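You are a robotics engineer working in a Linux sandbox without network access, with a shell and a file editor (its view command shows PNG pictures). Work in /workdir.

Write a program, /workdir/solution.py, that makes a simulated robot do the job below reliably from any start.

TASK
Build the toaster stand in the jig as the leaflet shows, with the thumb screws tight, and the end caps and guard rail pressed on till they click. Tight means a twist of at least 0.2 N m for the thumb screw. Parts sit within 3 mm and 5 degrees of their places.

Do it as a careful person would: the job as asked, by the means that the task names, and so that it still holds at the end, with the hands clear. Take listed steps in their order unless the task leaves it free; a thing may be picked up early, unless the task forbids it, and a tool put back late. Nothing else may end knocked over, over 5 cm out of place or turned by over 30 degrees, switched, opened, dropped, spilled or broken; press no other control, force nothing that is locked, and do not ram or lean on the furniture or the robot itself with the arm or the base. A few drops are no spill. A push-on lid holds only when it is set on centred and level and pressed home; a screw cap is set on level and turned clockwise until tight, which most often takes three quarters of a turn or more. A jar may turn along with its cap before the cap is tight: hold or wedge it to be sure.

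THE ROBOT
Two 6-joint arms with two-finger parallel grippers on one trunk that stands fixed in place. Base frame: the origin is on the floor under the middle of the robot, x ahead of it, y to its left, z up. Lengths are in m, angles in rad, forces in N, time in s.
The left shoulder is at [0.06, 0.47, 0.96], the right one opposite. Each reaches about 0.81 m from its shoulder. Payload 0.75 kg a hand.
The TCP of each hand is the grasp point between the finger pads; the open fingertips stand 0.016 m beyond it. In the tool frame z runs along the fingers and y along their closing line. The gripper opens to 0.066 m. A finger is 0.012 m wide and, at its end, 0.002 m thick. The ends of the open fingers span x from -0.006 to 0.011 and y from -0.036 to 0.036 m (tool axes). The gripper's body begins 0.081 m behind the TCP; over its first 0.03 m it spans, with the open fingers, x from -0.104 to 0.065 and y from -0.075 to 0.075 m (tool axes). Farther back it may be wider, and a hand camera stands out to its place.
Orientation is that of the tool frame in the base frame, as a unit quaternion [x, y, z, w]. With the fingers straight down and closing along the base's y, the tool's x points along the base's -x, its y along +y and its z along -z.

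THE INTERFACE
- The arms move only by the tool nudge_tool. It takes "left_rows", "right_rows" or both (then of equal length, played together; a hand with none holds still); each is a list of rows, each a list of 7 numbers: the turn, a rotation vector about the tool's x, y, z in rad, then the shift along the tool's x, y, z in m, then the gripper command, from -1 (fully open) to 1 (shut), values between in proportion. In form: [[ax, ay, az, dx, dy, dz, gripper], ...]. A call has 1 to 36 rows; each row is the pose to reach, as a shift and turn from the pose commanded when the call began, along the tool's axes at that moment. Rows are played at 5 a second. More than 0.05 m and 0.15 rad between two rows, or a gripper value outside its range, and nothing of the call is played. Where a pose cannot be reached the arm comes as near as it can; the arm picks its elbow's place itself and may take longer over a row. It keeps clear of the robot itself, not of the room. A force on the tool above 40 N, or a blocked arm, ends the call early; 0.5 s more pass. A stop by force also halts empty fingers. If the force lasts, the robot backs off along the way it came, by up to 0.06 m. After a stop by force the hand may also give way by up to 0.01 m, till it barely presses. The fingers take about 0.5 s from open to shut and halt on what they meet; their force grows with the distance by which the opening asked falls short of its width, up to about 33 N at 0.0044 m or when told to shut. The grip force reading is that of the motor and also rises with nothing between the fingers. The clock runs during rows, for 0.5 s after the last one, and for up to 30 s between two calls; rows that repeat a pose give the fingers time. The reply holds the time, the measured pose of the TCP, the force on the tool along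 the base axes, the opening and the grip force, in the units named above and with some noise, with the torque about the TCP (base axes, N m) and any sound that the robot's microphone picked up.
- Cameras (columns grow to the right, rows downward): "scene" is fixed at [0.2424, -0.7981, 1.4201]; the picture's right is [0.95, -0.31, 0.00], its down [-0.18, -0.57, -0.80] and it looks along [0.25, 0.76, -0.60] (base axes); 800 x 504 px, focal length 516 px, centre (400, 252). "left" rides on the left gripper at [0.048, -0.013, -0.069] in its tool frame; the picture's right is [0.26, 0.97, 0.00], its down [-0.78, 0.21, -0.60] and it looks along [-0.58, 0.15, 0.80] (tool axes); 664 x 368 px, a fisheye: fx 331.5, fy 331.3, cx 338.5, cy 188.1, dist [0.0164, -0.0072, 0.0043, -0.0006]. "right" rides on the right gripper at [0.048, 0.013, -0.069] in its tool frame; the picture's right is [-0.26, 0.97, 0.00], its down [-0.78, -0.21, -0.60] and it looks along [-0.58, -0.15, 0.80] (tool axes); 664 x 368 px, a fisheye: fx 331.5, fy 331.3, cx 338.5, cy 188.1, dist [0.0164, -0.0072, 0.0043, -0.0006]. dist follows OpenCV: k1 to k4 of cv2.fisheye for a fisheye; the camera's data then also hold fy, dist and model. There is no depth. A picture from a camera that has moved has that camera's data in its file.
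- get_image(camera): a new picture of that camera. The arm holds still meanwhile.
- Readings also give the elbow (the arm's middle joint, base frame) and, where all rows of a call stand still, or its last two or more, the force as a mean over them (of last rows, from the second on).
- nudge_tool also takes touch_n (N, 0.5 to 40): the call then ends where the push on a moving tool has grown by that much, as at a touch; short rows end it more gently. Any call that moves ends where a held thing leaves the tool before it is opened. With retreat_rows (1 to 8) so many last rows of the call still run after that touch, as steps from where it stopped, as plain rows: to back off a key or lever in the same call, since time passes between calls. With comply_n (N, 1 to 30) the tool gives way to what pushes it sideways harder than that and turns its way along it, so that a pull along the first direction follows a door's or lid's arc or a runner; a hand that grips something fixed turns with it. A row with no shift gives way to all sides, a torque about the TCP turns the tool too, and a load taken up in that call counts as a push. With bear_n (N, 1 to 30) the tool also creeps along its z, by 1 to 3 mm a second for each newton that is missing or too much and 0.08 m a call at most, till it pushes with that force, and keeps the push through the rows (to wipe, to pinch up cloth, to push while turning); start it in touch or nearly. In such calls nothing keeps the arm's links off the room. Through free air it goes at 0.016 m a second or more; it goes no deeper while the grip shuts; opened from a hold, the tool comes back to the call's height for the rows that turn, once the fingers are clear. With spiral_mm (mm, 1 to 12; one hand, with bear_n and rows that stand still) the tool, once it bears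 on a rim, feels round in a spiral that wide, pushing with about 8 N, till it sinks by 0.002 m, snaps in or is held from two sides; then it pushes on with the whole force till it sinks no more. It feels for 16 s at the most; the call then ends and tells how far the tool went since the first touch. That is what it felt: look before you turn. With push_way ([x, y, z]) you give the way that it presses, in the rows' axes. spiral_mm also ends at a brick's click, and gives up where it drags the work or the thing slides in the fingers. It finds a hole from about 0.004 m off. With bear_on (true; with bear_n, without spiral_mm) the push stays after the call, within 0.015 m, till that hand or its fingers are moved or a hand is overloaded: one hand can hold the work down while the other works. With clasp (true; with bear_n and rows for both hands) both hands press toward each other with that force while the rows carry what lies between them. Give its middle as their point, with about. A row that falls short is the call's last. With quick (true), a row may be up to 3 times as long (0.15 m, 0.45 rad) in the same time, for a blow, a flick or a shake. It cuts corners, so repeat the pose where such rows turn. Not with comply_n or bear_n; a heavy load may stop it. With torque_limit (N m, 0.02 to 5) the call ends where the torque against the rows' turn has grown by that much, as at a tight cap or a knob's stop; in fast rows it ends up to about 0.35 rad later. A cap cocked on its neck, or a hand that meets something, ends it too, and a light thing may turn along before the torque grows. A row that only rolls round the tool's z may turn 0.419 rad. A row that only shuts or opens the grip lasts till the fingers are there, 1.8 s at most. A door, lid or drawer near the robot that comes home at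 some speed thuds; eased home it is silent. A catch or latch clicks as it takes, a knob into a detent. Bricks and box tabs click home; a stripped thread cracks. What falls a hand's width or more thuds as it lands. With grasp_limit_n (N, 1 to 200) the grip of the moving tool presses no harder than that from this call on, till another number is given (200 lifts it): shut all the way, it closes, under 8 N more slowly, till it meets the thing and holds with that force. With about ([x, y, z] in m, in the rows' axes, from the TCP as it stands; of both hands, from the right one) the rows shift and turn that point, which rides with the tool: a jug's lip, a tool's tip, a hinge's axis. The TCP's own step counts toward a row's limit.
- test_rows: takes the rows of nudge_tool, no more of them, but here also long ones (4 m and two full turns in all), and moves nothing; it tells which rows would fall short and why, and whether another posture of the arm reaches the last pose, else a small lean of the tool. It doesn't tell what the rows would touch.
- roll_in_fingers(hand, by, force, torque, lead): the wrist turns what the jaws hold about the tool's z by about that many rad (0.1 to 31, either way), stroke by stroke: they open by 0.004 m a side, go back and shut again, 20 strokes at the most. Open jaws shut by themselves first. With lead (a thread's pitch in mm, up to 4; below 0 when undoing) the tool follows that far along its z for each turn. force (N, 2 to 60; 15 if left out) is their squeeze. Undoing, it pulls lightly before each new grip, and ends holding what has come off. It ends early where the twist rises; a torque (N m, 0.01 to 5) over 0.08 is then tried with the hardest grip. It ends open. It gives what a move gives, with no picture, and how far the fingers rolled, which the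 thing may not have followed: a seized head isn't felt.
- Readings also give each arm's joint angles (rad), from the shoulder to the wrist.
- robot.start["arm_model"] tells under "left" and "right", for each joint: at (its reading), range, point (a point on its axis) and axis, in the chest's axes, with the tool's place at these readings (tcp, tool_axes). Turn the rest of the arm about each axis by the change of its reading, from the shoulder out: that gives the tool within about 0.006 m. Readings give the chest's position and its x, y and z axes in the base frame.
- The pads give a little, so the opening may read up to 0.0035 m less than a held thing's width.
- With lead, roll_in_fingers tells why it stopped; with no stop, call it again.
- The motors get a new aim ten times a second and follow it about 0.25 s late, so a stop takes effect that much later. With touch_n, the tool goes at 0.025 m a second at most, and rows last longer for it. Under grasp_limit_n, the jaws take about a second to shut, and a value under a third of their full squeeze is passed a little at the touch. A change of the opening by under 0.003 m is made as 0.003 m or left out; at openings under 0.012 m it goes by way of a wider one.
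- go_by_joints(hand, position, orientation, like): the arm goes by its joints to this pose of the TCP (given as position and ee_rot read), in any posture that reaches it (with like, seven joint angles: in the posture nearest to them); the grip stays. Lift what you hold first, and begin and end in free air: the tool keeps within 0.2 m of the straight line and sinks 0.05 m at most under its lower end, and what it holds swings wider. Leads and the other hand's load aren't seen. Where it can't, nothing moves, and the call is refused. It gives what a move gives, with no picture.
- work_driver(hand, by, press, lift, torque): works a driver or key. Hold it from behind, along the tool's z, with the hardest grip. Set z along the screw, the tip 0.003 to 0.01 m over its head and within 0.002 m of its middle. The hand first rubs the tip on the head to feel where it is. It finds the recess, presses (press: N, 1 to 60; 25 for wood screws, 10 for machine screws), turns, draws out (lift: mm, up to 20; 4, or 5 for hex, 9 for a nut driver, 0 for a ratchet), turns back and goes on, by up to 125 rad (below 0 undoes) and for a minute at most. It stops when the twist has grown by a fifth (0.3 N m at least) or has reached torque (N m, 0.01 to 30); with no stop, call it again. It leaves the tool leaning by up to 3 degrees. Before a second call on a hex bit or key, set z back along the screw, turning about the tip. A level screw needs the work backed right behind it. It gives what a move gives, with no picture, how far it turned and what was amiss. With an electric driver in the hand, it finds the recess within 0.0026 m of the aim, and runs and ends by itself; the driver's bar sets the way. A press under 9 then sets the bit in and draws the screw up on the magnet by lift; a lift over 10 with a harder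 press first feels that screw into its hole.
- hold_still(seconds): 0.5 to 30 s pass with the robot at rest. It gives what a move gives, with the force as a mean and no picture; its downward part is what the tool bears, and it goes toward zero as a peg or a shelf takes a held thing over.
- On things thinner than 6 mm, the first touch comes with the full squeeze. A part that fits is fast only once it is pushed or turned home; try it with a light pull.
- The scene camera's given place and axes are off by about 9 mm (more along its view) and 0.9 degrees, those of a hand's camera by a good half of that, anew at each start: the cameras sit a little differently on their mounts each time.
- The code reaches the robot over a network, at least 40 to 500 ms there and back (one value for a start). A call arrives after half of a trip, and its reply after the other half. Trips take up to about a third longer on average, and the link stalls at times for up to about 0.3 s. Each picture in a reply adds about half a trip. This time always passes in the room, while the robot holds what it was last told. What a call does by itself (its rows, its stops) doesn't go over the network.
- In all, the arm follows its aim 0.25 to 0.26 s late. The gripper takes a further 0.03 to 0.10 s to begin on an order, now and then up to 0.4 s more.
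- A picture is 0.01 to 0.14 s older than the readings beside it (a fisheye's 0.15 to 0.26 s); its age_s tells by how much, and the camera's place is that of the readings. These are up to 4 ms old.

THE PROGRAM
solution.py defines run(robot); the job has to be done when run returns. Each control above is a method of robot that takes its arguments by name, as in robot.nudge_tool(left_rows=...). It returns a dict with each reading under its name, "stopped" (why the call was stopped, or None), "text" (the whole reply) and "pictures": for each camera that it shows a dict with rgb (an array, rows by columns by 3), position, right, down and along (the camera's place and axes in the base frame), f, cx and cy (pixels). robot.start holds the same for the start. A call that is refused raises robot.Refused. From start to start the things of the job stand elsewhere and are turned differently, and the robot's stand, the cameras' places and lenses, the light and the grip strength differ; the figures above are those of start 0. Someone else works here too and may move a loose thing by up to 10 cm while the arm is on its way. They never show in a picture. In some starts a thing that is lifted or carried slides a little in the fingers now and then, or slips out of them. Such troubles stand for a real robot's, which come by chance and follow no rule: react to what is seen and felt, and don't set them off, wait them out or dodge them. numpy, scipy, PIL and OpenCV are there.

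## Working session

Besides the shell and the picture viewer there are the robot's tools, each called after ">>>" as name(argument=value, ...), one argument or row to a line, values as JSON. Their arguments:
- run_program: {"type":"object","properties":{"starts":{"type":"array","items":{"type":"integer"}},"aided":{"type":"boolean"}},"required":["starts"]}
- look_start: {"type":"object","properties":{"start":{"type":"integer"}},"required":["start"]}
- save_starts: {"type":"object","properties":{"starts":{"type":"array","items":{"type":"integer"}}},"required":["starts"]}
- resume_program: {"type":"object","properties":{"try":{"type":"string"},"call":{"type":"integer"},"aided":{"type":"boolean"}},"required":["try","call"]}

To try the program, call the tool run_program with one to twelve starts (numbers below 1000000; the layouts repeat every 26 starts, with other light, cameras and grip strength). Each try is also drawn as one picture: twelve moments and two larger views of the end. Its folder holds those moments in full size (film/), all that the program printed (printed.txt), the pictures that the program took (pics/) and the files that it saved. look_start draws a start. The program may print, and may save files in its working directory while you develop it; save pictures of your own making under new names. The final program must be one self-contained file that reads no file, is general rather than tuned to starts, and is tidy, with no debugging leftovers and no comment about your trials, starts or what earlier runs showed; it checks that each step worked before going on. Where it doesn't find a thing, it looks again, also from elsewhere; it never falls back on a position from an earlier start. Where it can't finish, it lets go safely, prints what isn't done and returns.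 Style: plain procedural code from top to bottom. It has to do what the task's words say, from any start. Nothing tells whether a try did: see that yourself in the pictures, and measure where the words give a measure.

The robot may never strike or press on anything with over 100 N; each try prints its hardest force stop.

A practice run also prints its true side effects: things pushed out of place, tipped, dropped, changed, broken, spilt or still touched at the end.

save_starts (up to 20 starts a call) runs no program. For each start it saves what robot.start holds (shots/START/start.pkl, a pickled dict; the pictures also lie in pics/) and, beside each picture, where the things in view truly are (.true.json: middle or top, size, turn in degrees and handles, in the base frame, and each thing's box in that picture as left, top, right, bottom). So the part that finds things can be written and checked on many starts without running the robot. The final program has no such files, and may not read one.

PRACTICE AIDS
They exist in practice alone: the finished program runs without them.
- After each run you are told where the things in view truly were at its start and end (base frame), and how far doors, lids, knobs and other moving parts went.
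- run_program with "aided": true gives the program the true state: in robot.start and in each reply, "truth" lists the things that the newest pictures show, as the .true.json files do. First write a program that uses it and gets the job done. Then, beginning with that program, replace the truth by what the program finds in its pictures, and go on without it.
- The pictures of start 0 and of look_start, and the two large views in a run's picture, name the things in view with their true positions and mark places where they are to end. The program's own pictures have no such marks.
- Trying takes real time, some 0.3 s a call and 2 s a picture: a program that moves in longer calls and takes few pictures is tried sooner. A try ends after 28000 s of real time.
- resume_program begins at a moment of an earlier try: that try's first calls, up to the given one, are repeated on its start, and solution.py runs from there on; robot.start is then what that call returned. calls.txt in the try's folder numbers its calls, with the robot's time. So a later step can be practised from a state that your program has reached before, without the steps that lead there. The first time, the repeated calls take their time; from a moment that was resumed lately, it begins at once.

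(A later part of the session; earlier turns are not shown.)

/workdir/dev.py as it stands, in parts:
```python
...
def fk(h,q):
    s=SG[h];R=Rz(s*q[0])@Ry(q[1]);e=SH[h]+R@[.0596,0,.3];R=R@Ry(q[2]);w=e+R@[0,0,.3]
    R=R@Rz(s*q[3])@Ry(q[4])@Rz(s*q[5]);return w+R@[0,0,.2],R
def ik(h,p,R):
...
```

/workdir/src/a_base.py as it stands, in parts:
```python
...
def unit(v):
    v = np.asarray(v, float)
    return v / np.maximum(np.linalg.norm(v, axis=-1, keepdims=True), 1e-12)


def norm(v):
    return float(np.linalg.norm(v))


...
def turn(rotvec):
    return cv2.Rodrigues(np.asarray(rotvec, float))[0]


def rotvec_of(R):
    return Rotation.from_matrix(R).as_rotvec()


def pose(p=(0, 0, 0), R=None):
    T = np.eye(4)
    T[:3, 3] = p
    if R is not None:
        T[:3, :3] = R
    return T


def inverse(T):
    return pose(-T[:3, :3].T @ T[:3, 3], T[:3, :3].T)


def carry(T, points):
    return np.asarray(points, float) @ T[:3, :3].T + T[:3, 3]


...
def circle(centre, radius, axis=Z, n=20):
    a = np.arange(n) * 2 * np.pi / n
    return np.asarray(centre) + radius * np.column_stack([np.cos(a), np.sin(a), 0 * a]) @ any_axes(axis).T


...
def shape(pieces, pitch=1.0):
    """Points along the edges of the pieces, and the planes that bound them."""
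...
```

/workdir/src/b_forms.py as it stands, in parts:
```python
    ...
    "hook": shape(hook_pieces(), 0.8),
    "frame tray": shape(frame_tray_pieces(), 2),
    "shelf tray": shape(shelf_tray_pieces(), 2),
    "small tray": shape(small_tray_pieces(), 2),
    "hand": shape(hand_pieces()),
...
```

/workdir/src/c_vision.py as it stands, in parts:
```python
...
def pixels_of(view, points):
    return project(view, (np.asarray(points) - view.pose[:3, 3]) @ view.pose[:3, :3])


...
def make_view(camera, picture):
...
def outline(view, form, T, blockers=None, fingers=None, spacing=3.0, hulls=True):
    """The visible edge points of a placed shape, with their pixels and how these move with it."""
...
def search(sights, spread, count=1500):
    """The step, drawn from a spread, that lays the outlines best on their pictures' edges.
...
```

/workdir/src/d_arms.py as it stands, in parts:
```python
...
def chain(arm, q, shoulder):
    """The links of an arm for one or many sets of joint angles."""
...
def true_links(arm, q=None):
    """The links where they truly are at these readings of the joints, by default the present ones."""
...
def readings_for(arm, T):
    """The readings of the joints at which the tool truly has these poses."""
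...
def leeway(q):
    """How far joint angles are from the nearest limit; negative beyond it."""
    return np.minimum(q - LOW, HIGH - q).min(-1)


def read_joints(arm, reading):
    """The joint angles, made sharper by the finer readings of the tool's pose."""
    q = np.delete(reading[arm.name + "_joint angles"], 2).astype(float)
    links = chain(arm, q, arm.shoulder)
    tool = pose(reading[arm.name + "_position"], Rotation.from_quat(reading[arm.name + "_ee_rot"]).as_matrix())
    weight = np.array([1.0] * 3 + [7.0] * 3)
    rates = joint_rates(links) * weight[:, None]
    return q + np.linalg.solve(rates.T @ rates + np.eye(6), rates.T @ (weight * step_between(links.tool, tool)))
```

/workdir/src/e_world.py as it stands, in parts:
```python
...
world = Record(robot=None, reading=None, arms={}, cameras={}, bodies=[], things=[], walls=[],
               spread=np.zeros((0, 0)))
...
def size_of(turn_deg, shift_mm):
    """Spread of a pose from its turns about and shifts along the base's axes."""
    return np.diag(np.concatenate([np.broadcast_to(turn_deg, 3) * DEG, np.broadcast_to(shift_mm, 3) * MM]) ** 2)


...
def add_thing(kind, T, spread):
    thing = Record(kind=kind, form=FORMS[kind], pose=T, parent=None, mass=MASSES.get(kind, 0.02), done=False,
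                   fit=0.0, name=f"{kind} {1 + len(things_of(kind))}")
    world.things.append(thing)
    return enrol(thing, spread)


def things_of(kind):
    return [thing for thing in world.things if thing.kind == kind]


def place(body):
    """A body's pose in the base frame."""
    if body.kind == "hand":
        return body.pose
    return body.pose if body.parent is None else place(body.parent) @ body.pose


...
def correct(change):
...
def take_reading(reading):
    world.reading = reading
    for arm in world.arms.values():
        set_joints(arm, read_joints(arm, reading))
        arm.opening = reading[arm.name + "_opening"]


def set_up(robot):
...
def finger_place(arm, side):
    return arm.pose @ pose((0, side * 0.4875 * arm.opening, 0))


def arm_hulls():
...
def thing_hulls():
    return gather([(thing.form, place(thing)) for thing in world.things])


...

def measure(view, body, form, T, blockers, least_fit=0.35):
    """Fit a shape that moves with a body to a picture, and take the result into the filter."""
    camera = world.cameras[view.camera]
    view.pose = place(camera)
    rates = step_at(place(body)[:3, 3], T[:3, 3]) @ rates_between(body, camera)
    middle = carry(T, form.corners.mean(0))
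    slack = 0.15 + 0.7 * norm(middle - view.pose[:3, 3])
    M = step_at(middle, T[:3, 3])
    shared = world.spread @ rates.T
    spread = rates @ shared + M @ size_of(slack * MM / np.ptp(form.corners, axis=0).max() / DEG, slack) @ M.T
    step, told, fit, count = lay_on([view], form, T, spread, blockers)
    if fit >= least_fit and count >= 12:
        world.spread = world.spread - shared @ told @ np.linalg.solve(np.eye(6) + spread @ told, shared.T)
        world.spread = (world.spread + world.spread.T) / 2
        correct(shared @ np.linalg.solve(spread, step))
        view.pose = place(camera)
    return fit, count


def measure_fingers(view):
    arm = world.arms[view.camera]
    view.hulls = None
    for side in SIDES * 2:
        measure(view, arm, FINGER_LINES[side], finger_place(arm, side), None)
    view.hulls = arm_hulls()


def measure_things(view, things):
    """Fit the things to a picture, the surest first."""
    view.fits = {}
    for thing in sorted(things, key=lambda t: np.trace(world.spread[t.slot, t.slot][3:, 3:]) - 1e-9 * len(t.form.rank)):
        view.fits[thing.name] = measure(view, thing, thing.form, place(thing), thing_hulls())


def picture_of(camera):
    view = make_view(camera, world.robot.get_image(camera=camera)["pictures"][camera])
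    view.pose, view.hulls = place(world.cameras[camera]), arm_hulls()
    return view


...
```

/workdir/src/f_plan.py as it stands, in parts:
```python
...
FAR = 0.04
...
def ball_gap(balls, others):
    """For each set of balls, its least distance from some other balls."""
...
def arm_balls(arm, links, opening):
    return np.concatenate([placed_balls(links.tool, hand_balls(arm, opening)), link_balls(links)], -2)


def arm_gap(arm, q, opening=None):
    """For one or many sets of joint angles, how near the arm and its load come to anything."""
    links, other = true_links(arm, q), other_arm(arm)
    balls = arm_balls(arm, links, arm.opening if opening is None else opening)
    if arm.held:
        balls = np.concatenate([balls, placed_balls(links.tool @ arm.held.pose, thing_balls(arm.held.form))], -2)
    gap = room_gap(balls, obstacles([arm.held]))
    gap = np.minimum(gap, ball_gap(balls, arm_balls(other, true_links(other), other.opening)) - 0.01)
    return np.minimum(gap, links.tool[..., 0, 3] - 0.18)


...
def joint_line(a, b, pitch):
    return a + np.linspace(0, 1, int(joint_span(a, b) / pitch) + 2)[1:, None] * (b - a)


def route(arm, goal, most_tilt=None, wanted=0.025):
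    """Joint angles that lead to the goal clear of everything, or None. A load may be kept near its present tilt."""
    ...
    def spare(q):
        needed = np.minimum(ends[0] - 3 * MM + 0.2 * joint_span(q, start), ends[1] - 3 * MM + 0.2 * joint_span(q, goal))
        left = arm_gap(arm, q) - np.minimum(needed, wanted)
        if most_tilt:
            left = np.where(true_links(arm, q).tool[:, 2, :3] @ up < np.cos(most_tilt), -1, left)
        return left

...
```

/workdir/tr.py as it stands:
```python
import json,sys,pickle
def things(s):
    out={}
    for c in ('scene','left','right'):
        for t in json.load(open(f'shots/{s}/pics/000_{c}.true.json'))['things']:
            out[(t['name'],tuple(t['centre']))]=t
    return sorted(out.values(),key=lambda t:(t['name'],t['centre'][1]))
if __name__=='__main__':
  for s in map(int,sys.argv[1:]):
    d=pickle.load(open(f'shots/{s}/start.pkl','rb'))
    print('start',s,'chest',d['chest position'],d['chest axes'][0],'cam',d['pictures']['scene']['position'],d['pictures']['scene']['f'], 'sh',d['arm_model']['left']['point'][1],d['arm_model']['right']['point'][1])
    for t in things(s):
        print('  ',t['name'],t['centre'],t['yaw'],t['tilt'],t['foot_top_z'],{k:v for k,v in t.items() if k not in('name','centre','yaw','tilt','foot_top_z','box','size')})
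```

```bash
cd /workdir; cat > src/g_move.py <<'E'


# ---------------------------------------------------------------- moving

def grip_for(opening):
    return float(np.clip(1 - opening / 0.033, -1, 1))


def rows_to(arm, aims, grips):
    local = inverse(chain(arm, arm.aim, arm.shoulder).tool) @ chain(arm, aims, arm.shoulder).tool
    return np.column_stack([rotvec_of(local[:, :3, :3]), local[:, :3, 3], np.broadcast_to(grips, len(aims))])


def paced(arm, corners, speed):
    """Joint angles row by row along straight pieces, starting and ending gently."""
    fine = np.vstack([corners[0]] + [joint_line(a, b, 0.002) for a, b in zip(corners, corners[1:])])
    tools = chain(arm, fine, arm.shoulder).tool
    shifts = np.linalg.norm(np.diff(tools[:, :3, 3], axis=0), axis=1)
    turns = np.linalg.norm(rotvec_of(tools[1:, :3, :3] @ np.swapaxes(tools[:-1, :3, :3], 1, 2)), axis=1)
    effort = np.maximum.reduce([shifts / 0.044, turns / 0.11, np.abs(np.diff(fine, axis=0)).max(1) / 0.18]) / speed
    effort = np.concatenate([[0], np.cumsum(effort + 1e-9)])
    pace = np.ones(int(effort[-1]) + 2)
    pace[[0, -1]] = 0.5
    at = np.cumsum(pace) / pace.sum() * effort[-1]
    return np.column_stack([np.interp(at, effort, joint) for joint in fine.T])


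def play(arm, aims, grips=None, **options):
    grips = np.broadcast_to(arm.grip if grips is None else grips, len(aims))
    while len(aims):
        rows = rows_to(arm, aims[:36], grips[:36])
        wide = np.nonzero(np.linalg.norm(rows[:, :3], axis=1) > 2.2)[0]
        count = wide[0] if len(wide) else len(rows)
        reply = world.robot.nudge_tool(**{arm.name + "_rows": rows[:count].tolist()}, **options)
        arm.aim, arm.grip = aims[count - 1], float(grips[count - 1])
        take_reading(reply)
        if reply["stopped"]:
            return reply
        aims, grips = aims[count:], grips[count:]
    return reply
E
cat > build.py <<'E'
import glob
open('/workdir/final.py','w').write(''.join(open(f).read() for f in sorted(glob.glob('/workdir/src/[a-z]_*.py'))))
E
cat > devx.py <<'E'
# dev helpers, exec'd after final.py
import pickle,time,sys,json
np.set_printoptions(precision=3,suppress=True,linewidth=200)
class Rec:
    def __init__(s,robot,out='calls.pkl'):
        s.r=robot;s.start=robot.start;s.Refused=robot.Refused;s.f=open(out,'wb');s.n=0;s.truth=robot.start.get('truth');s.put(('start',{},dict(robot.start)))
    def put(s,x): pickle.dump(x,s.f);s.f.flush()
    def __getattr__(s,k):
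        def f(**kw):
            s.n+=1
            r=getattr(s.r,k)(**kw);s.put((k,kw,dict(r)));s.last=r
            if r.get('truth'): s.truth=r['truth']
            return r
        return f
def load_calls(run):
    f=open(run if run.endswith('pkl') else f'/workdir/runs/{run}/calls.pkl','rb');out=[]
    while True:
        try: out.append(pickle.load(f))
        except EOFError: return out
def notes(r): return [l for l in r['text'].split('\n') if not any(k in l for k in('_position','_ee_rot','force:','_torque','_opening','angles','_elbow','chest','time:','allow'))]
def rz(a): return turn(Z*a*DEG)
def tool(az=0,tilt=0,roll=0): return rz(az)@turn(-Y*tilt*DEG)@np.diag([-1.,1,-1])@rz(-roll)
def truth_things(truth):
    ts=truth['things'] if isinstance(truth,dict) else truth
    return ts
def shots_truth(s):
    out={}
    for c in ('scene','left','right'):
        for t in json.load(open(f'/workdir/shots/{s%26}/pics/000_{c}.true.json'))['things']: out[(t['name'],tuple(t['centre']))]=t
    return sorted(out.values(),key=lambda t:(t['name'],t['centre'][1]))
def init_truth(ts,small=True):
    sp=size_of((.05,.05,.5),(.5,.5,.2));tr=size_of((.05,.05,1),(3,3,.1))
    by=lambda n:[t for t in ts if t['name']==n]
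    t=by('assembly jig')[0];jig=add_thing('jig',pose((*t['centre'][:2],.74),rz(t['yaw']+90)),size_of((.01,.01,.3),(.3,.3,.05)))
    fs=sorted(by('side frame'),key=lambda t:-t['centre'][1])
    add_thing('frame tray',pose((*fs[0]['centre'][:2],.74),rz(fs[0]['yaw']-90)),tr)
    for t in fs: add_thing('frame',pose((*t['centre'][:2],.7484),rz(t['yaw']-90))@pose((0,-.009,0)),size_of(.5,(.5,.5,.2)))
    for t in by('cross brace'): add_thing('brace',pose(t['centre'],rz(t['yaw'])),size_of((.3,.3+t['tilt'],.5),.5))
    t=by('steel shelf')[0];add_thing('shelf tray',pose((*t['centre'][:2],.74),rz(t['yaw'])),tr)
    add_thing('shelf',pose((*t['centre'][:2],.7605),rz(t['yaw']+90))@pose((.0065,0,0)),sp)
    for t in by('guard rail'): add_thing('rail',pose((*t['centre'][:2],.7485),rz(t['yaw'])),size_of(1,.5))
    c=by('end cap')+by('thumb screw')
    tray=add_thing('small tray',jig.pose@pose((-.242,0,0)),size_of((.05,.05,3),(10,15,.1)))
    if small:
        for t in by('utensil hook'):
            if t['tilt']<5: add_thing('hook',pose(t['centre'],rz(t['yaw']+90))@pose((.014,0,.015)),size_of(2,1))
        for t in by('thumb screw'):
            if t['tilt']<5: add_thing('screw',pose(t['centre'])@pose((0,0,-.0075)),size_of(1,1))
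        for t in by('end cap'):
            if t['tilt']<5: add_thing('cap',pose(t['centre'],rz(t['yaw']+90))@pose((0,0,-.0095)),size_of(1,1))
    world.walls=[(shape([box(300,0,140,260,0,330,'plain')]),jig.pose.copy())]
def overlay(view,things=None,sc=1.4,hands=False,text=''):
    im=np.ascontiguousarray((255*(view.rgb[:,:,::-1]/255.)**.7).astype(np.uint8));im=cv2.resize(im,None,fx=sc,fy=sc,interpolation=cv2.INTER_CUBIC)
    hul=thing_hulls()
    L=[outline(view,t.form,place(t),hul,view.hulls,5) for t in (things or world.things)]
    if view.camera in world.arms: L+=[outline(view,FINGER_LINES[s],finger_place(world.arms[view.camera],s),spacing=6) for s in SIDES]
    for l in L:
        for u,r in zip(l.pixels,l.rim): cv2.circle(im,(int((u[0]+.5)*sc*4-2),int((u[1]+.5)*sc*4-2)),3,(0,255,0) if r else (0,0,255),-1,cv2.LINE_AA,2)
    if hands:
        for a in world.arms.values():
            if a.name!=view.camera:
                for b in arm_balls(a,true_links(a),a.opening):
                    u=pixels_of(view,b[:3]);d=b[:3]-view.pose[:3,3]
                    if d@view.pose[:3,2]>.02: cv2.circle(im,(int(u[0]*sc),int(u[1]*sc)),int(b[3]/norm(d)*view.focal[0]*sc),(255,128,0),1,cv2.LINE_AA)
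    cv2.putText(im,text,(5,20),0,.6,(255,0,255),2)
    return im
def sheet(ims,out='/workdir/v/c.png',cols=2):
    ims=[cv2.resize(i,(int(ims[0].shape[0]*i.shape[1]/i.shape[0]),ims[0].shape[0])) if i.shape!=ims[0].shape else i for i in ims];w=max(i.shape[1] for i in ims)
    ims=[np.pad(i,((0,0),(0,w-i.shape[1]),(0,0))) for i in ims]
    while len(ims)%cols: ims.append(ims[0]*0)
    cv2.imwrite(out,np.vstack([np.hstack(ims[i:i+cols]) for i in range(0,len(ims),cols)]))
def errs(a):
    e=a.errors;return f'off {e[:6]/DEG} give {e[6:12]/DEG} shift {e[12:15]/MM} drift {e[15:18]/DEG} {e[18:]/MM}'
def which_start():
    import os,re
    return int(re.search(r'start(\d+)',os.getcwd()).group(1))
E
cat > solution.py <<'E'
exec(open('/workdir/final.py').read());exec(open('/workdir/devx.py').read())
def run(robot):
    t0=time.time();print('t0',t0)
    robot=Rec(robot);set_up(robot);init_truth(shots_truth(which_start()))
    log=[]
    for a in world.arms.values(): a.aim=a.q.copy()
    def go(a,q,hold=2):
        r=route(a,q,wanted=.05)
        if r is None: print('no route');return False
        aims=paced(a,[a.aim]+r,1);aims=np.vstack([aims]+[aims[-1]]*hold);q0=a.q.copy()
        rep=play(a,aims);log.append(dict(h=a.name,aims=aims,q0=q0,q=a.q.copy(),r={k:v for k,v in rep.items() if k!='pictures'}));print(a.name,(a.q-a.aim)*1000,notes(rep));return True
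    L,R=world.arms['left'],world.arms['right']
    park=lambda a:go(a,readings_for(a,pose((.33,-.42*a.sign,1.1),tool(0,10))))
    park(L)
    jig=things_of('jig')[0].pose
    for a in (R,L):
        n=0
        while n<20:
            tgt=carry(jig,np.r_[RANDOM.uniform(-.25,.1),RANDOM.uniform(-.45,.15)*a.sign,0.02])
            Rt=tool(RANDOM.uniform(-70,70),RANDOM.uniform(-25,60),RANDOM.choice([0,90,-90,170,-170])+RANDOM.normal()*25)
            C=pose(R=Rt)@world.cameras[a.name].pose;d=unit(C[:3,2]-.25*C[:3,1])
            T=pose(tgt-d*RANDOM.uniform(.18,.4)-C[:3,3],Rt);q=readings_for(a,T)
            if d[2]>-.5 or leeway(q)<.08 or T[2,3]<.87 or arm_gap(a,q)<.0399: continue
            if go(a,q): n+=1;robot.get_image(camera=a.name)
        # small steps
        q=readings_for(a,pose((.5,-.2*a.sign,1.06),tool(0,35)));go(a,q)
        for d in [1,1,1,-1,-1,-1,-1,-1,-1,-1,2,2,2,2,2]:
            q0=a.q.copy();aims=np.array([a.aim+d*.004]*3);rep=play(a,aims);log.append(dict(h=a.name,aims=aims,q0=q0,q=a.q.copy(),r={k:v for k,v in rep.items() if k!='pictures'}));print('step',d,(a.q-q0)*1000,(a.q-a.aim)*1000)
        for k in range(3):
            q0=a.q.copy();take_reading(robot.hold_still(seconds=2));print('hold',(a.q-q0)*1000)
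        park(a)
    pickle.dump(log,open('moves.pkl','wb'));print('t1',time.time())
E
python build.py; cat > t1.py <<'E'
exec(open('/workdir/final.py').read());exec(open('/workdir/devx.py').read())
class Fake:
    Refused=Exception
    start=pickle.load(open('shots/3/start.pkl','rb'))
set_up(Fake);init_truth(shots_truth(3))
ims=[]
for h in HANDS:
    v=make_view(h,Fake.start['pictures'][h]);t=time.time();measure_fingers(v);print(time.time()-t);measure_things(v,world.things);print(time.time()-t,v.fits);ims.append(overlay(v));print(errs(world.arms[h]))
v=make_view('scene',Fake.start['pictures']['scene']);v.hulls=arm_hulls();measure_things(v,world.things);ims.append(overlay(v,hands=True));print(v.fits)
sheet(ims)
a=world.arms['right'];t=time.time();print(route(a,readings_for(a,pose((.45,-.3,.82),tool(0,0)))),time.time()-t)
E
python t1.py
```

```text
0.2473297119140625
0.3255469799041748 {'shelf 1': (0.7231929054802213, 561), 'rail 1': (0.8192351242029999, 49), 'frame 1': (0.0, 0), 'frame 2': (0.0, 0), 'jig 1': (0.7356294005457614, 291), 'brace 1': (0.0, 0), 'brace 2': (0.0, 0), 'brace 3': (0.0, 0), 'hook 1': (0.7510646706314035, 71), 'screw 1': (0.0, 0), 'cap 1': (0.0, 0), 'frame tray 1': (0.0, 0), 'shelf tray 1': (0.9644502178900216, 189), 'small tray 1': (0.35421233345166225, 235)}
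off [-0.165 -0.067  0.316 -0.686  2.646 -0.398] give [ 0.    -0.007  0.022 -0.006 -0.038  0.   ] shift [1.623 4.533 1.799] drift [ 0.003  0.003 -0.01 ] [0.016 0.045 0.018]
0.19797277450561523
0.27715325355529785 {'shelf 1': (0.0, 0), 'rail 1': (0.0, 0), 'frame 1': (0.8292108219131512, 282), 'frame 2': (0.7662085102321244, 306), 'jig 1': (0.7331324440343763, 153), 'shelf tray 1': (0.0, 0), 'hook 1': (0.831485524460436, 46), 'brace 1': (0.822524405256719, 194), 'brace 2': (0.9713506190588004, 137), 'brace 3': (0.8606438264148398, 194), 'small tray 1': (0.5026552915134755, 79), 'screw 1': (0.0, 0), 'cap 1': (0.0, 0), 'frame tray 1': (0.9246275149874819, 333)}
off [-0.329  0.44  -0.037  3.353  1.283 -0.785] give [ 0.     0.017 -0.005  0.021 -0.001  0.   ] shift [ 3.526 -4.246  3.521] drift [0.018 0.018 0.004] [ 0.035 -0.042  0.035]
{'shelf 1': (0.7679453524086206, 323), 'rail 1': (0.8369734204420693, 56), 'frame 1': (0.8932422859634521, 293), 'frame 2': (0.9237610164293014, 231), 'jig 1': (0.8583835191112718, 191), 'frame tray 1': (0.9551544168750322, 227), 'hook 1': (0.8997646152702662, 45), 'shelf tray 1': (0.951419438418813, 162), 'small tray 1': (0.47634198651604287, 155), 'brace 3': (0.924387801681415, 102), 'brace 1': (0.9640335242791997, 98), 'brace 2': (0.9580743971335733, 100), 'screw 1': (0.8821647258121784, 27), 'cap 1': (0.9584425474652847, 23)}
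[array([ 0.072, -0.208,  1.445, -0.072,  1.769,  0.075]), array([0.275, 0.414, 1.432, 0.162, 1.144, 0.343]), array([ 0.43 ,  0.455,  1.771, -0.059,  0.883,  0.439])] 1.9744791984558105
```

View /workdir/v/c.png

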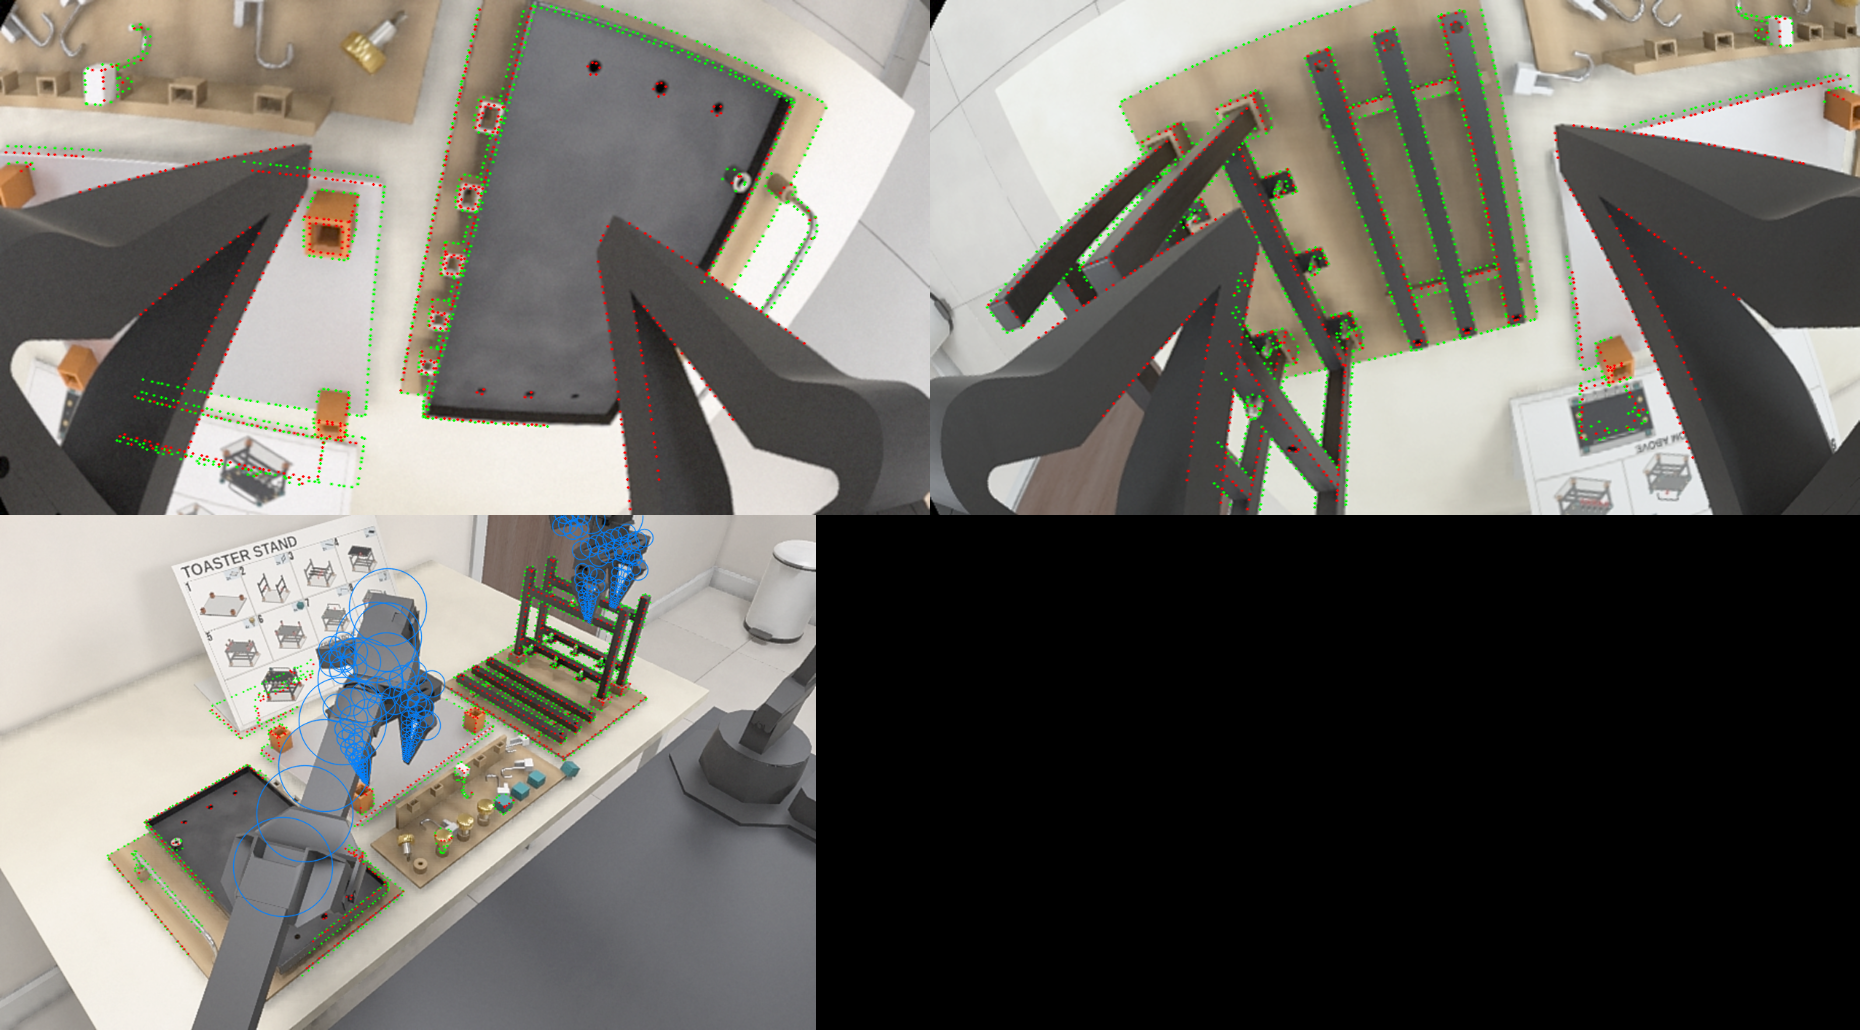

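```bash
cd /workdir; python - <<'E'
s=open('src/e_world.py').read()
s=s.replace('''    view.pose = place(camera)
    rates = step_at''','''    refresh(view)
    if blockers is None:
        view.hulls = None
    rates = step_at''')
s=s.replace('''        correct(shared @ np.linalg.solve(spread, step))
        view.pose = place(camera)
    return fit, count''','''        correct(shared @ np.linalg.solve(spread, step))
    return fit, count''')
s=s.replace('''    view.hulls = None
    for side in SIDES * 2:
        measure(view, arm, FINGER_LINES[side], finger_place(arm, side), None)
    view.hulls = arm_hulls()
''','''    for side in SIDES * 2:
        measure(view, arm, FINGER_LINES[side], finger_place(arm, side), None)
    refresh(view)
''')
s=s.replace('''place(thing), thing_hulls())
''','''place(thing), thing_hulls())
    refresh(view)
''')
s=s.replace('''    view.pose, view.hulls = place(world.cameras[camera]), arm_hulls()
    return view''','''    refresh(view)
    return view''')
s=s.replace('''def measure(view, body''','''def refresh(view):
    view.pose, view.hulls = place(world.cameras[view.camera]), arm_hulls()


def measure(view, body''')
open('src/e_world.py','w').write(s)
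s=open('devx.py').read()
s=s.replace("rz(t['yaw']+90)),size_of((.01,.01,.3)","rz(t['yaw']%180-90)),size_of((.01,.01,.3)")
open('devx.py','w').write(s)
E
python build.py; python tr.py 3 8 19 | cut -c1-90
```

```text
start 3 chest [-0.0, -0.0001, 0.9601] [1.0, 0.0, 0.0] cam [-0.0997  0.3877  1.4872] 626.6 
   assembly jig [0.573, -0.189, 0.764] 93.0 0 [0.74, 0.788] {}
   cross brace [0.468, -0.506, 0.764] 0.0 0 [0.757, 0.772] {}
   cross brace [0.468, -0.462, 0.764] 0.0 0 [0.757, 0.772] {}
   cross brace [0.468, -0.418, 0.764] 0.0 0 [0.757, 0.772] {}
   end cap [0.311, -0.222, 0.758] -90.0 0 [0.749, 0.767] {}
   guard rail [0.468, 0.262, 0.781] 2.0 0 [0.749, 0.813] {}
   side frame [0.468, -0.625, 0.851] 90.0 0 [0.749, 0.954] {}
   side frame [0.468, -0.56, 0.851] 90.0 0 [0.749, 0.954] {}
   steel shelf [0.472, 0.119, 0.77] 2.0 0 [0.761, 0.779] {}
   thumb screw [0.311, -0.083, 0.77] -90.0 0 [0.751, 0.79] {}
   thumb screw [0.346, -0.044, 0.758] -167.0 69 [0.736, 0.781] {}
   utensil hook [0.396, -0.354, 0.752] 159.0 90 [0.74, 0.763] {}
   utensil hook [0.351, -0.304, 0.754] -134.0 83 [0.744, 0.765] {}
   utensil hook [0.349, -0.25, 0.754] 133.0 83 [0.744, 0.765] {}
   utensil hook [0.368, -0.19, 0.784] -90.0 2 [0.755, 0.813] {}
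   utensil hook [0.349, -0.112, 0.754] -180.0 83 [0.744, 0.765] {}
start 8 chest [-0.0, -0.0001, 0.96] [1.0, 0.0, 0.0] cam [0.0656 0.2366 1.6703] 625.5 sh [0
   assembly jig [0.603, -0.14, 0.764] -90.0 0 [0.74, 0.788] {}
   cross brace [0.518, -0.456, 0.764] 0.0 0 [0.757, 0.772] {}
   cross brace [0.518, -0.412, 0.764] 0.0 0 [0.757, 0.772] {}
   cross brace [0.518, -0.368, 0.764] 0.0 0 [0.757, 0.772] {}
   end cap [0.361, -0.172, 0.758] -90.0 0 [0.749, 0.767] {}
   guard rail [0.526, 0.31, 0.781] 0.0 0 [0.749, 0.813] {}
   side frame [0.518, -0.575, 0.851] 90.0 0 [0.749, 0.954] {}
   side frame [0.518, -0.51, 0.851] 90.0 0 [0.749, 0.954] {}
   steel shelf [0.525, 0.167, 0.77] 0.0 0 [0.761, 0.779] {}
   thumb screw [0.38, -0.012, 0.758] 76.0 69 [0.737, 0.779] {}
   thumb screw [0.361, 0.013, 0.77] -90.0 0 [0.751, 0.79] {}
   utensil hook [0.412, -0.281, 0.754] -39.0 83 [0.744, 0.765] {}
   utensil hook [0.418, -0.24, 0.784] -90.0 2 [0.755, 0.813] {}
   utensil hook [0.418, -0.19, 0.784] -90.0 2 [0.755, 0.813] {}
   utensil hook [0.42, -0.134, 0.754] -131.0 83 [0.744, 0.765] {}
   utensil hook [0.415, -0.002, 0.754] 93.0 83 [0.744, 0.765] {}
start 19 chest [-0.0, 0.0001, 0.96] [1.0, 0.0, 0.0] cam [ 0.0336 -1.0628  1.6688] 692.4 sh
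   assembly jig [0.653, -0.14, 0.764] -90.0 0 [0.74, 0.788] {}
   cross brace [0.566, -0.447, 0.764] 0.0 0 [0.757, 0.772] {}
   cross brace [0.566, -0.403, 0.764] 0.0 0 [0.757, 0.772] {}
   cross brace [0.567, -0.359, 0.764] 0.0 0 [0.757, 0.772] {}
   end cap [0.411, -0.161, 0.758] -90.0 0 [0.749, 0.767] {}
   guard rail [0.573, 0.315, 0.781] 0.0 0 [0.749, 0.813] {}
   side frame [0.565, -0.566, 0.851] 90.0 0 [0.749, 0.954] {}
   side frame [0.565, -0.501, 0.851] 90.0 0 [0.749, 0.954] {}
   steel shelf [0.573, 0.172, 0.77] 0.0 0 [0.761, 0.779] {}
   thumb screw [0.488, 0.008, 0.758] 12.0 69 [0.737, 0.779] {}
   thumb screw [0.413, 0.024, 0.77] -90.0 0 [0.751, 0.79] {}
   utensil hook [0.473, -0.31, 0.749] 73.0 91 [0.74, 0.758] {}
   utensil hook [0.446, -0.171, 0.754] 9.0 83 [0.744, 0.765] {}
   utensil hook [0.469, -0.13, 0.784] -90.0 2 [0.755, 0.813] {}
   utensil hook [0.469, -0.08, 0.784] -90.0 2 [0.755, 0.813] {}
   utensil hook [0.47, -0.03, 0.784] -90.0 2 [0.755, 0.813] {}
```

>>> run_program(
  starts=[3,8,19],
)

```text
start 3: the simulator could not run this start; take another

start 8: the simulator could not run this start; take another

start 19: the simulator could not run this start; take another
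```

```bash
cd /workdir; ls -la runs runs/* | head -60; for f in runs/00[7-9]*/printed.txt; do echo $f; tail -5 $f; done; free -m; ps aux | head -20
```

```text
runs:
total 36
drwxr-xr-x 9 agent agent 4096 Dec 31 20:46 .
drwxr-xr-x 9 agent agent 4096 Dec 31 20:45 ..
drwxr-xr-x 3 agent agent 4096 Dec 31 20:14 003_start1
drwxr-xr-x 4 agent agent 4096 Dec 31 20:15 004_start25
drwxr-xr-x 4 agent agent 4096 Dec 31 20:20 005_start25
drwxr-xr-x 4 agent agent 4096 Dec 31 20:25 006_start13
drwxr-xr-x 4 agent agent 4096 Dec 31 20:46 007_start19
drwxr-xr-x 4 agent agent 4096 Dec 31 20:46 007_start3
drwxr-xr-x 4 agent agent 4096 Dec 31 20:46 007_start8

runs/003_start1:
total 12
drwxr-xr-x 3 agent agent 4096 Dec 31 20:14 .
drwxr-xr-x 9 agent agent 4096 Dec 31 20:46 ..
drwxr-xr-x 2 agent agent 4096 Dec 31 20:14 pics

runs/004_start25:
total 1112
drwxr-xr-x 4 agent agent    4096 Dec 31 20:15 .
drwxr-xr-x 9 agent agent    4096 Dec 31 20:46 ..
-rw-r--r-- 1 agent agent     312 Jan  1  1970 calls.txt
drwxr-xr-x 2 agent agent    4096 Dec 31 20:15 film
-rw-r--r-- 1 agent agent 1097485 Jan  1  1970 film.png
drwxr-xr-x 2 agent agent    4096 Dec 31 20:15 pics
-rw-r--r-- 1 agent agent   15192 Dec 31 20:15 printed.txt
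-rw-r--r-- 1 agent agent    1721 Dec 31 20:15 solution.py

runs/005_start25:
total 34372
drwxr-xr-x 4 agent agent     4096 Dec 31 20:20 .
drwxr-xr-x 9 agent agent     4096 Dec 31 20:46 ..
-rw-r--r-- 1 agent agent     1862 Jan  1  1970 calls.txt
drwxr-xr-x 2 agent agent     4096 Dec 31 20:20 film
-rw-r--r-- 1 agent agent  1579997 Jan  1  1970 film.png
-rw-r--r-- 1 agent agent 33581482 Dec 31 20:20 log.pkl
drwxr-xr-x 2 agent agent     4096 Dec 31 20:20 pics
-rw-r--r-- 1 agent agent     5258 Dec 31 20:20 printed.txt
-rw-r--r-- 1 agent agent     2075 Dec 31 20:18 solution.py

runs/006_start13:
total 23312
drwxr-xr-x 4 agent agent     4096 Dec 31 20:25 .
drwxr-xr-x 9 agent agent     4096 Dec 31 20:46 ..
-rw-r--r-- 1 agent agent     1075 Jan  1  1970 calls.txt
drwxr-xr-x 2 agent agent     4096 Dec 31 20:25 film
-rw-r--r-- 1 agent agent  1284277 Jan  1  1970 film.png
-rw-r--r-- 1 agent agent 22554468 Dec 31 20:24 log.pkl
drwxr-xr-x 2 agent agent     4096 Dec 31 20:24 pics
-rw-r--r-- 1 agent agent     3064 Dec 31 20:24 printed.txt
-rw-r--r-- 1 agent agent      988 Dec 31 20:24 solution.py

runs/007_start19:
total 2644
drwxr-xr-x 4 agent agent    4096 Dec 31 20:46 .
drwxr-xr-x 9 agent agent    4096 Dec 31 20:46 ..
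drwxr-xr-x 2 agent agent    4096 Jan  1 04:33 .link
-rw-r--r-- 1 agent agent 2680599 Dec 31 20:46 calls.pkl
drwxr-xr-x 2 agent agent    4096 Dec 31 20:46 pics
runs/007_start19/printed.txt
t0 1798750002.0763183
no route
runs/007_start3/printed.txt
t0 1798750002.790124
no route
runs/007_start8/printed.txt
t0 1798750003.0337303
no route
               total        used        free      shared  buff/cache   available
Mem:            3984         246        3835          13          53        3737
Swap:              0           0           0
USER       PID %CPU %MEM    VSZ   RSS TTY      STAT START   TIME COMMAND
root         1  0.2  0.3  64912 12984 ?        S<Ll  2026   1:24 /process_api --firecracker-init --addr 0.0.0.0:2024 --max-ws-buffer-size 32768 --block-local-connections --log-vsock-port 5002 --control-vsock-port 5001 --listen-vsock-port 2024 --tcp-readiness-only --auth-required
root         2  0.0  0.0      0     0 ?        S     2026   0:00 [kthreadd]
root         3  0.0  0.0      0     0 ?        S     2026   0:00 [pool_workqueue_release]
root         4  0.0  0.0      0     0 ?        I<    2026   0:00 [kworker/R-rcu_gp]
root         5  0.0  0.0      0     0 ?        I<    2026   0:00 [kworker/R-sync_wq]
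root         6  0.0  0.0      0     0 ?        I<    2026   0:00 [kworker/R-kvfree_rcu_reclaim]
root         7  0.0  0.0      0     0 ?        I<    2026   0:00 [kworker/R-slub_flushwq]
root         8  0.0  0.0      0     0 ?        I<    2026   0:00 [kworker/R-netns]
root        10  0.0  0.0      0     0 ?        I<    2026   0:00 [kworker/0:0H-kblockd]
root        13  0.0  0.0      0     0 ?        I<    2026   0:00 [kworker/R-mm_percpu_wq]
root        14  0.0  0.0      0     0 ?        S     2026   0:00 [ksoftirqd/0]
root        15  0.0  0.0      0     0 ?        I     2026   0:01 [rcu_preempt]
root        16  0.0  0.0      0     0 ?        S     2026   0:00 [rcu_exp_par_gp_kthread_worker/0]
root        17  0.0  0.0      0     0 ?        S     2026   0:00 [rcu_exp_gp_kthread_worker]
root        18  0.0  0.0      0     0 ?        S     2026   0:00 [migration/0]
root        19  0.0  0.0      0     0 ?        I<    2026   0:00 [kworker/R-vmap_drain]
root        20  0.0  0.0      0     0 ?        I<    2026   0:00 [kworker/R-vmap_drain_helpers]
root        21  0.0  0.0      0     0 ?        S     2026   0:00 [cpuhp/0]
root        22  0.0  0.0      0     0 ?        S     2026   0:00 [cpuhp/1]
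```

```bash
cd /workdir
python - <<'E'
s=open('src/f_plan.py').read()
s=s.replace("ball_gap(balls, arm_balls(other, true_links(other), other.opening)) - 0.01)","ball_gap(balls, arm_balls(other, true_links(other), other.opening) + (0, 0, 0, 0.01)))")
s=s.replace("np.minimum(needed, wanted)","np.minimum(needed, min(wanted, FAR - 4 * MM))")
open('src/f_plan.py','w').write(s)
s=open('devx.py').read()
s+='''
def watchdog(seconds,idle=240):
    import threading,faulthandler
    t0=time.time()
    def w():
        while True:
            time.sleep(2)
            if time.time()-t0>seconds or time.time()-Rec.beat>idle:
                print('WATCHDOG',time.time()-t0,flush=True);faulthandler.dump_traceback(file=sys.__stderr__);os._exit(3)
    Rec.beat=time.time();threading.Thread(target=w,daemon=True).start()
'''
s=s.replace("            s.n+=1\n","            s.n+=1;Rec.beat=time.time()\n").replace("s.last=r\n","s.last=r;Rec.beat=time.time()\n")
open('devx.py','w').write(s)
s=open('solution.py').read()
s=s.replace("t0=time.time();","watchdog(900);t0=time.time();").replace("""        while n<20:
""","""        for _ in range(3000):
            if n>=20: break
""").replace("<.0399","<.039").replace("print('t0',t0)","print('t0',t0,flush=True)")
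open('solution.py','w').write(s)
E
cat > fake.py <<'E'
# kinematics-only stand-in for smoke tests: python fake.py START
import sys,os,pickle,numpy as np
sys.path.insert(0,'/workdir')
from dev import fk,ik,Rot
class Fake:
    class Refused(Exception): pass
    def __init__(s,n):
        s.start=pickle.load(open(f'/workdir/shots/{n}/start.pkl','rb'));s.r={k:v for k,v in s.start.items() if k!='pictures'};s.n=0
        s.T={h:fk(h,np.delete(s.start[h+'_joint angles'],2)) for h in('left','right')}
    def nudge_tool(s,**kw):
        s.n+=1
        for h in s.T:
            if kw.get(h+'_rows'):
                rows=np.array(kw[h+'_rows']);assert 1<=len(rows)<=36 and np.abs(rows[:,6]).max()<=1
                a=np.vstack([np.zeros(7),rows]);d=np.diff(a,axis=0)
                assert np.linalg.norm(d[:,3:6],axis=1).max()<=.05,d
                assert (Rot.from_rotvec(a[1:,:3])*Rot.from_rotvec(a[:-1,:3]).inv()).magnitude().max()<=.15
                p,R=s.T[h];p,R=p+R@rows[-1,3:6],R@Rot.from_rotvec(rows[-1,:3]).as_matrix();s.T[h]=(p,R)
                s.r.update({h+'_position':list(p),h+'_ee_rot':list(Rot.from_matrix(R).as_quat()),h+'_joint angles':list(np.insert(ik(h,p,R),2,0)),h+'_opening':.033*(1-rows[-1,6])})
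        return dict(s.r,stopped=None,text='')
    def hold_still(s,seconds): return dict(s.r,stopped=None,text='')
    def get_image(s,camera): return dict(pictures=s.start['pictures'])
if __name__=='__main__':
    n=int(sys.argv[1]);os.makedirs(f'/tmp/fake_start{n}',exist_ok=True);os.chdir(f'/tmp/fake_start{n}')
    g={};exec(open('/workdir/solution.py').read(),g);f=Fake(n);g['run'](f);print('calls',f.n)
E
python build.py; for s in 3 8 19; do ( time timeout 200 python fake.py $s ) 2>&1 | grep -v -e ^step -e ^hold | cut -c1-40 | awk '{print $1,$2=="route"?$2:""}' | sort | uniq -c; done
```

```text
      1  
      1 calls 
     23 left 
      1 real 
     22 right 
      1 sys 
      1 t0 
      1 t1 
      1 user 
      1  
      1 calls 
     23 left 
      1 real 
     22 right 
      1 sys 
      1 t0 
      1 t1 
      1 user 
      1  
      1 calls 
     23 left 
      1 real 
     22 right 
      1 sys 
      1 t0 
      1 t1 
      1 user 
```

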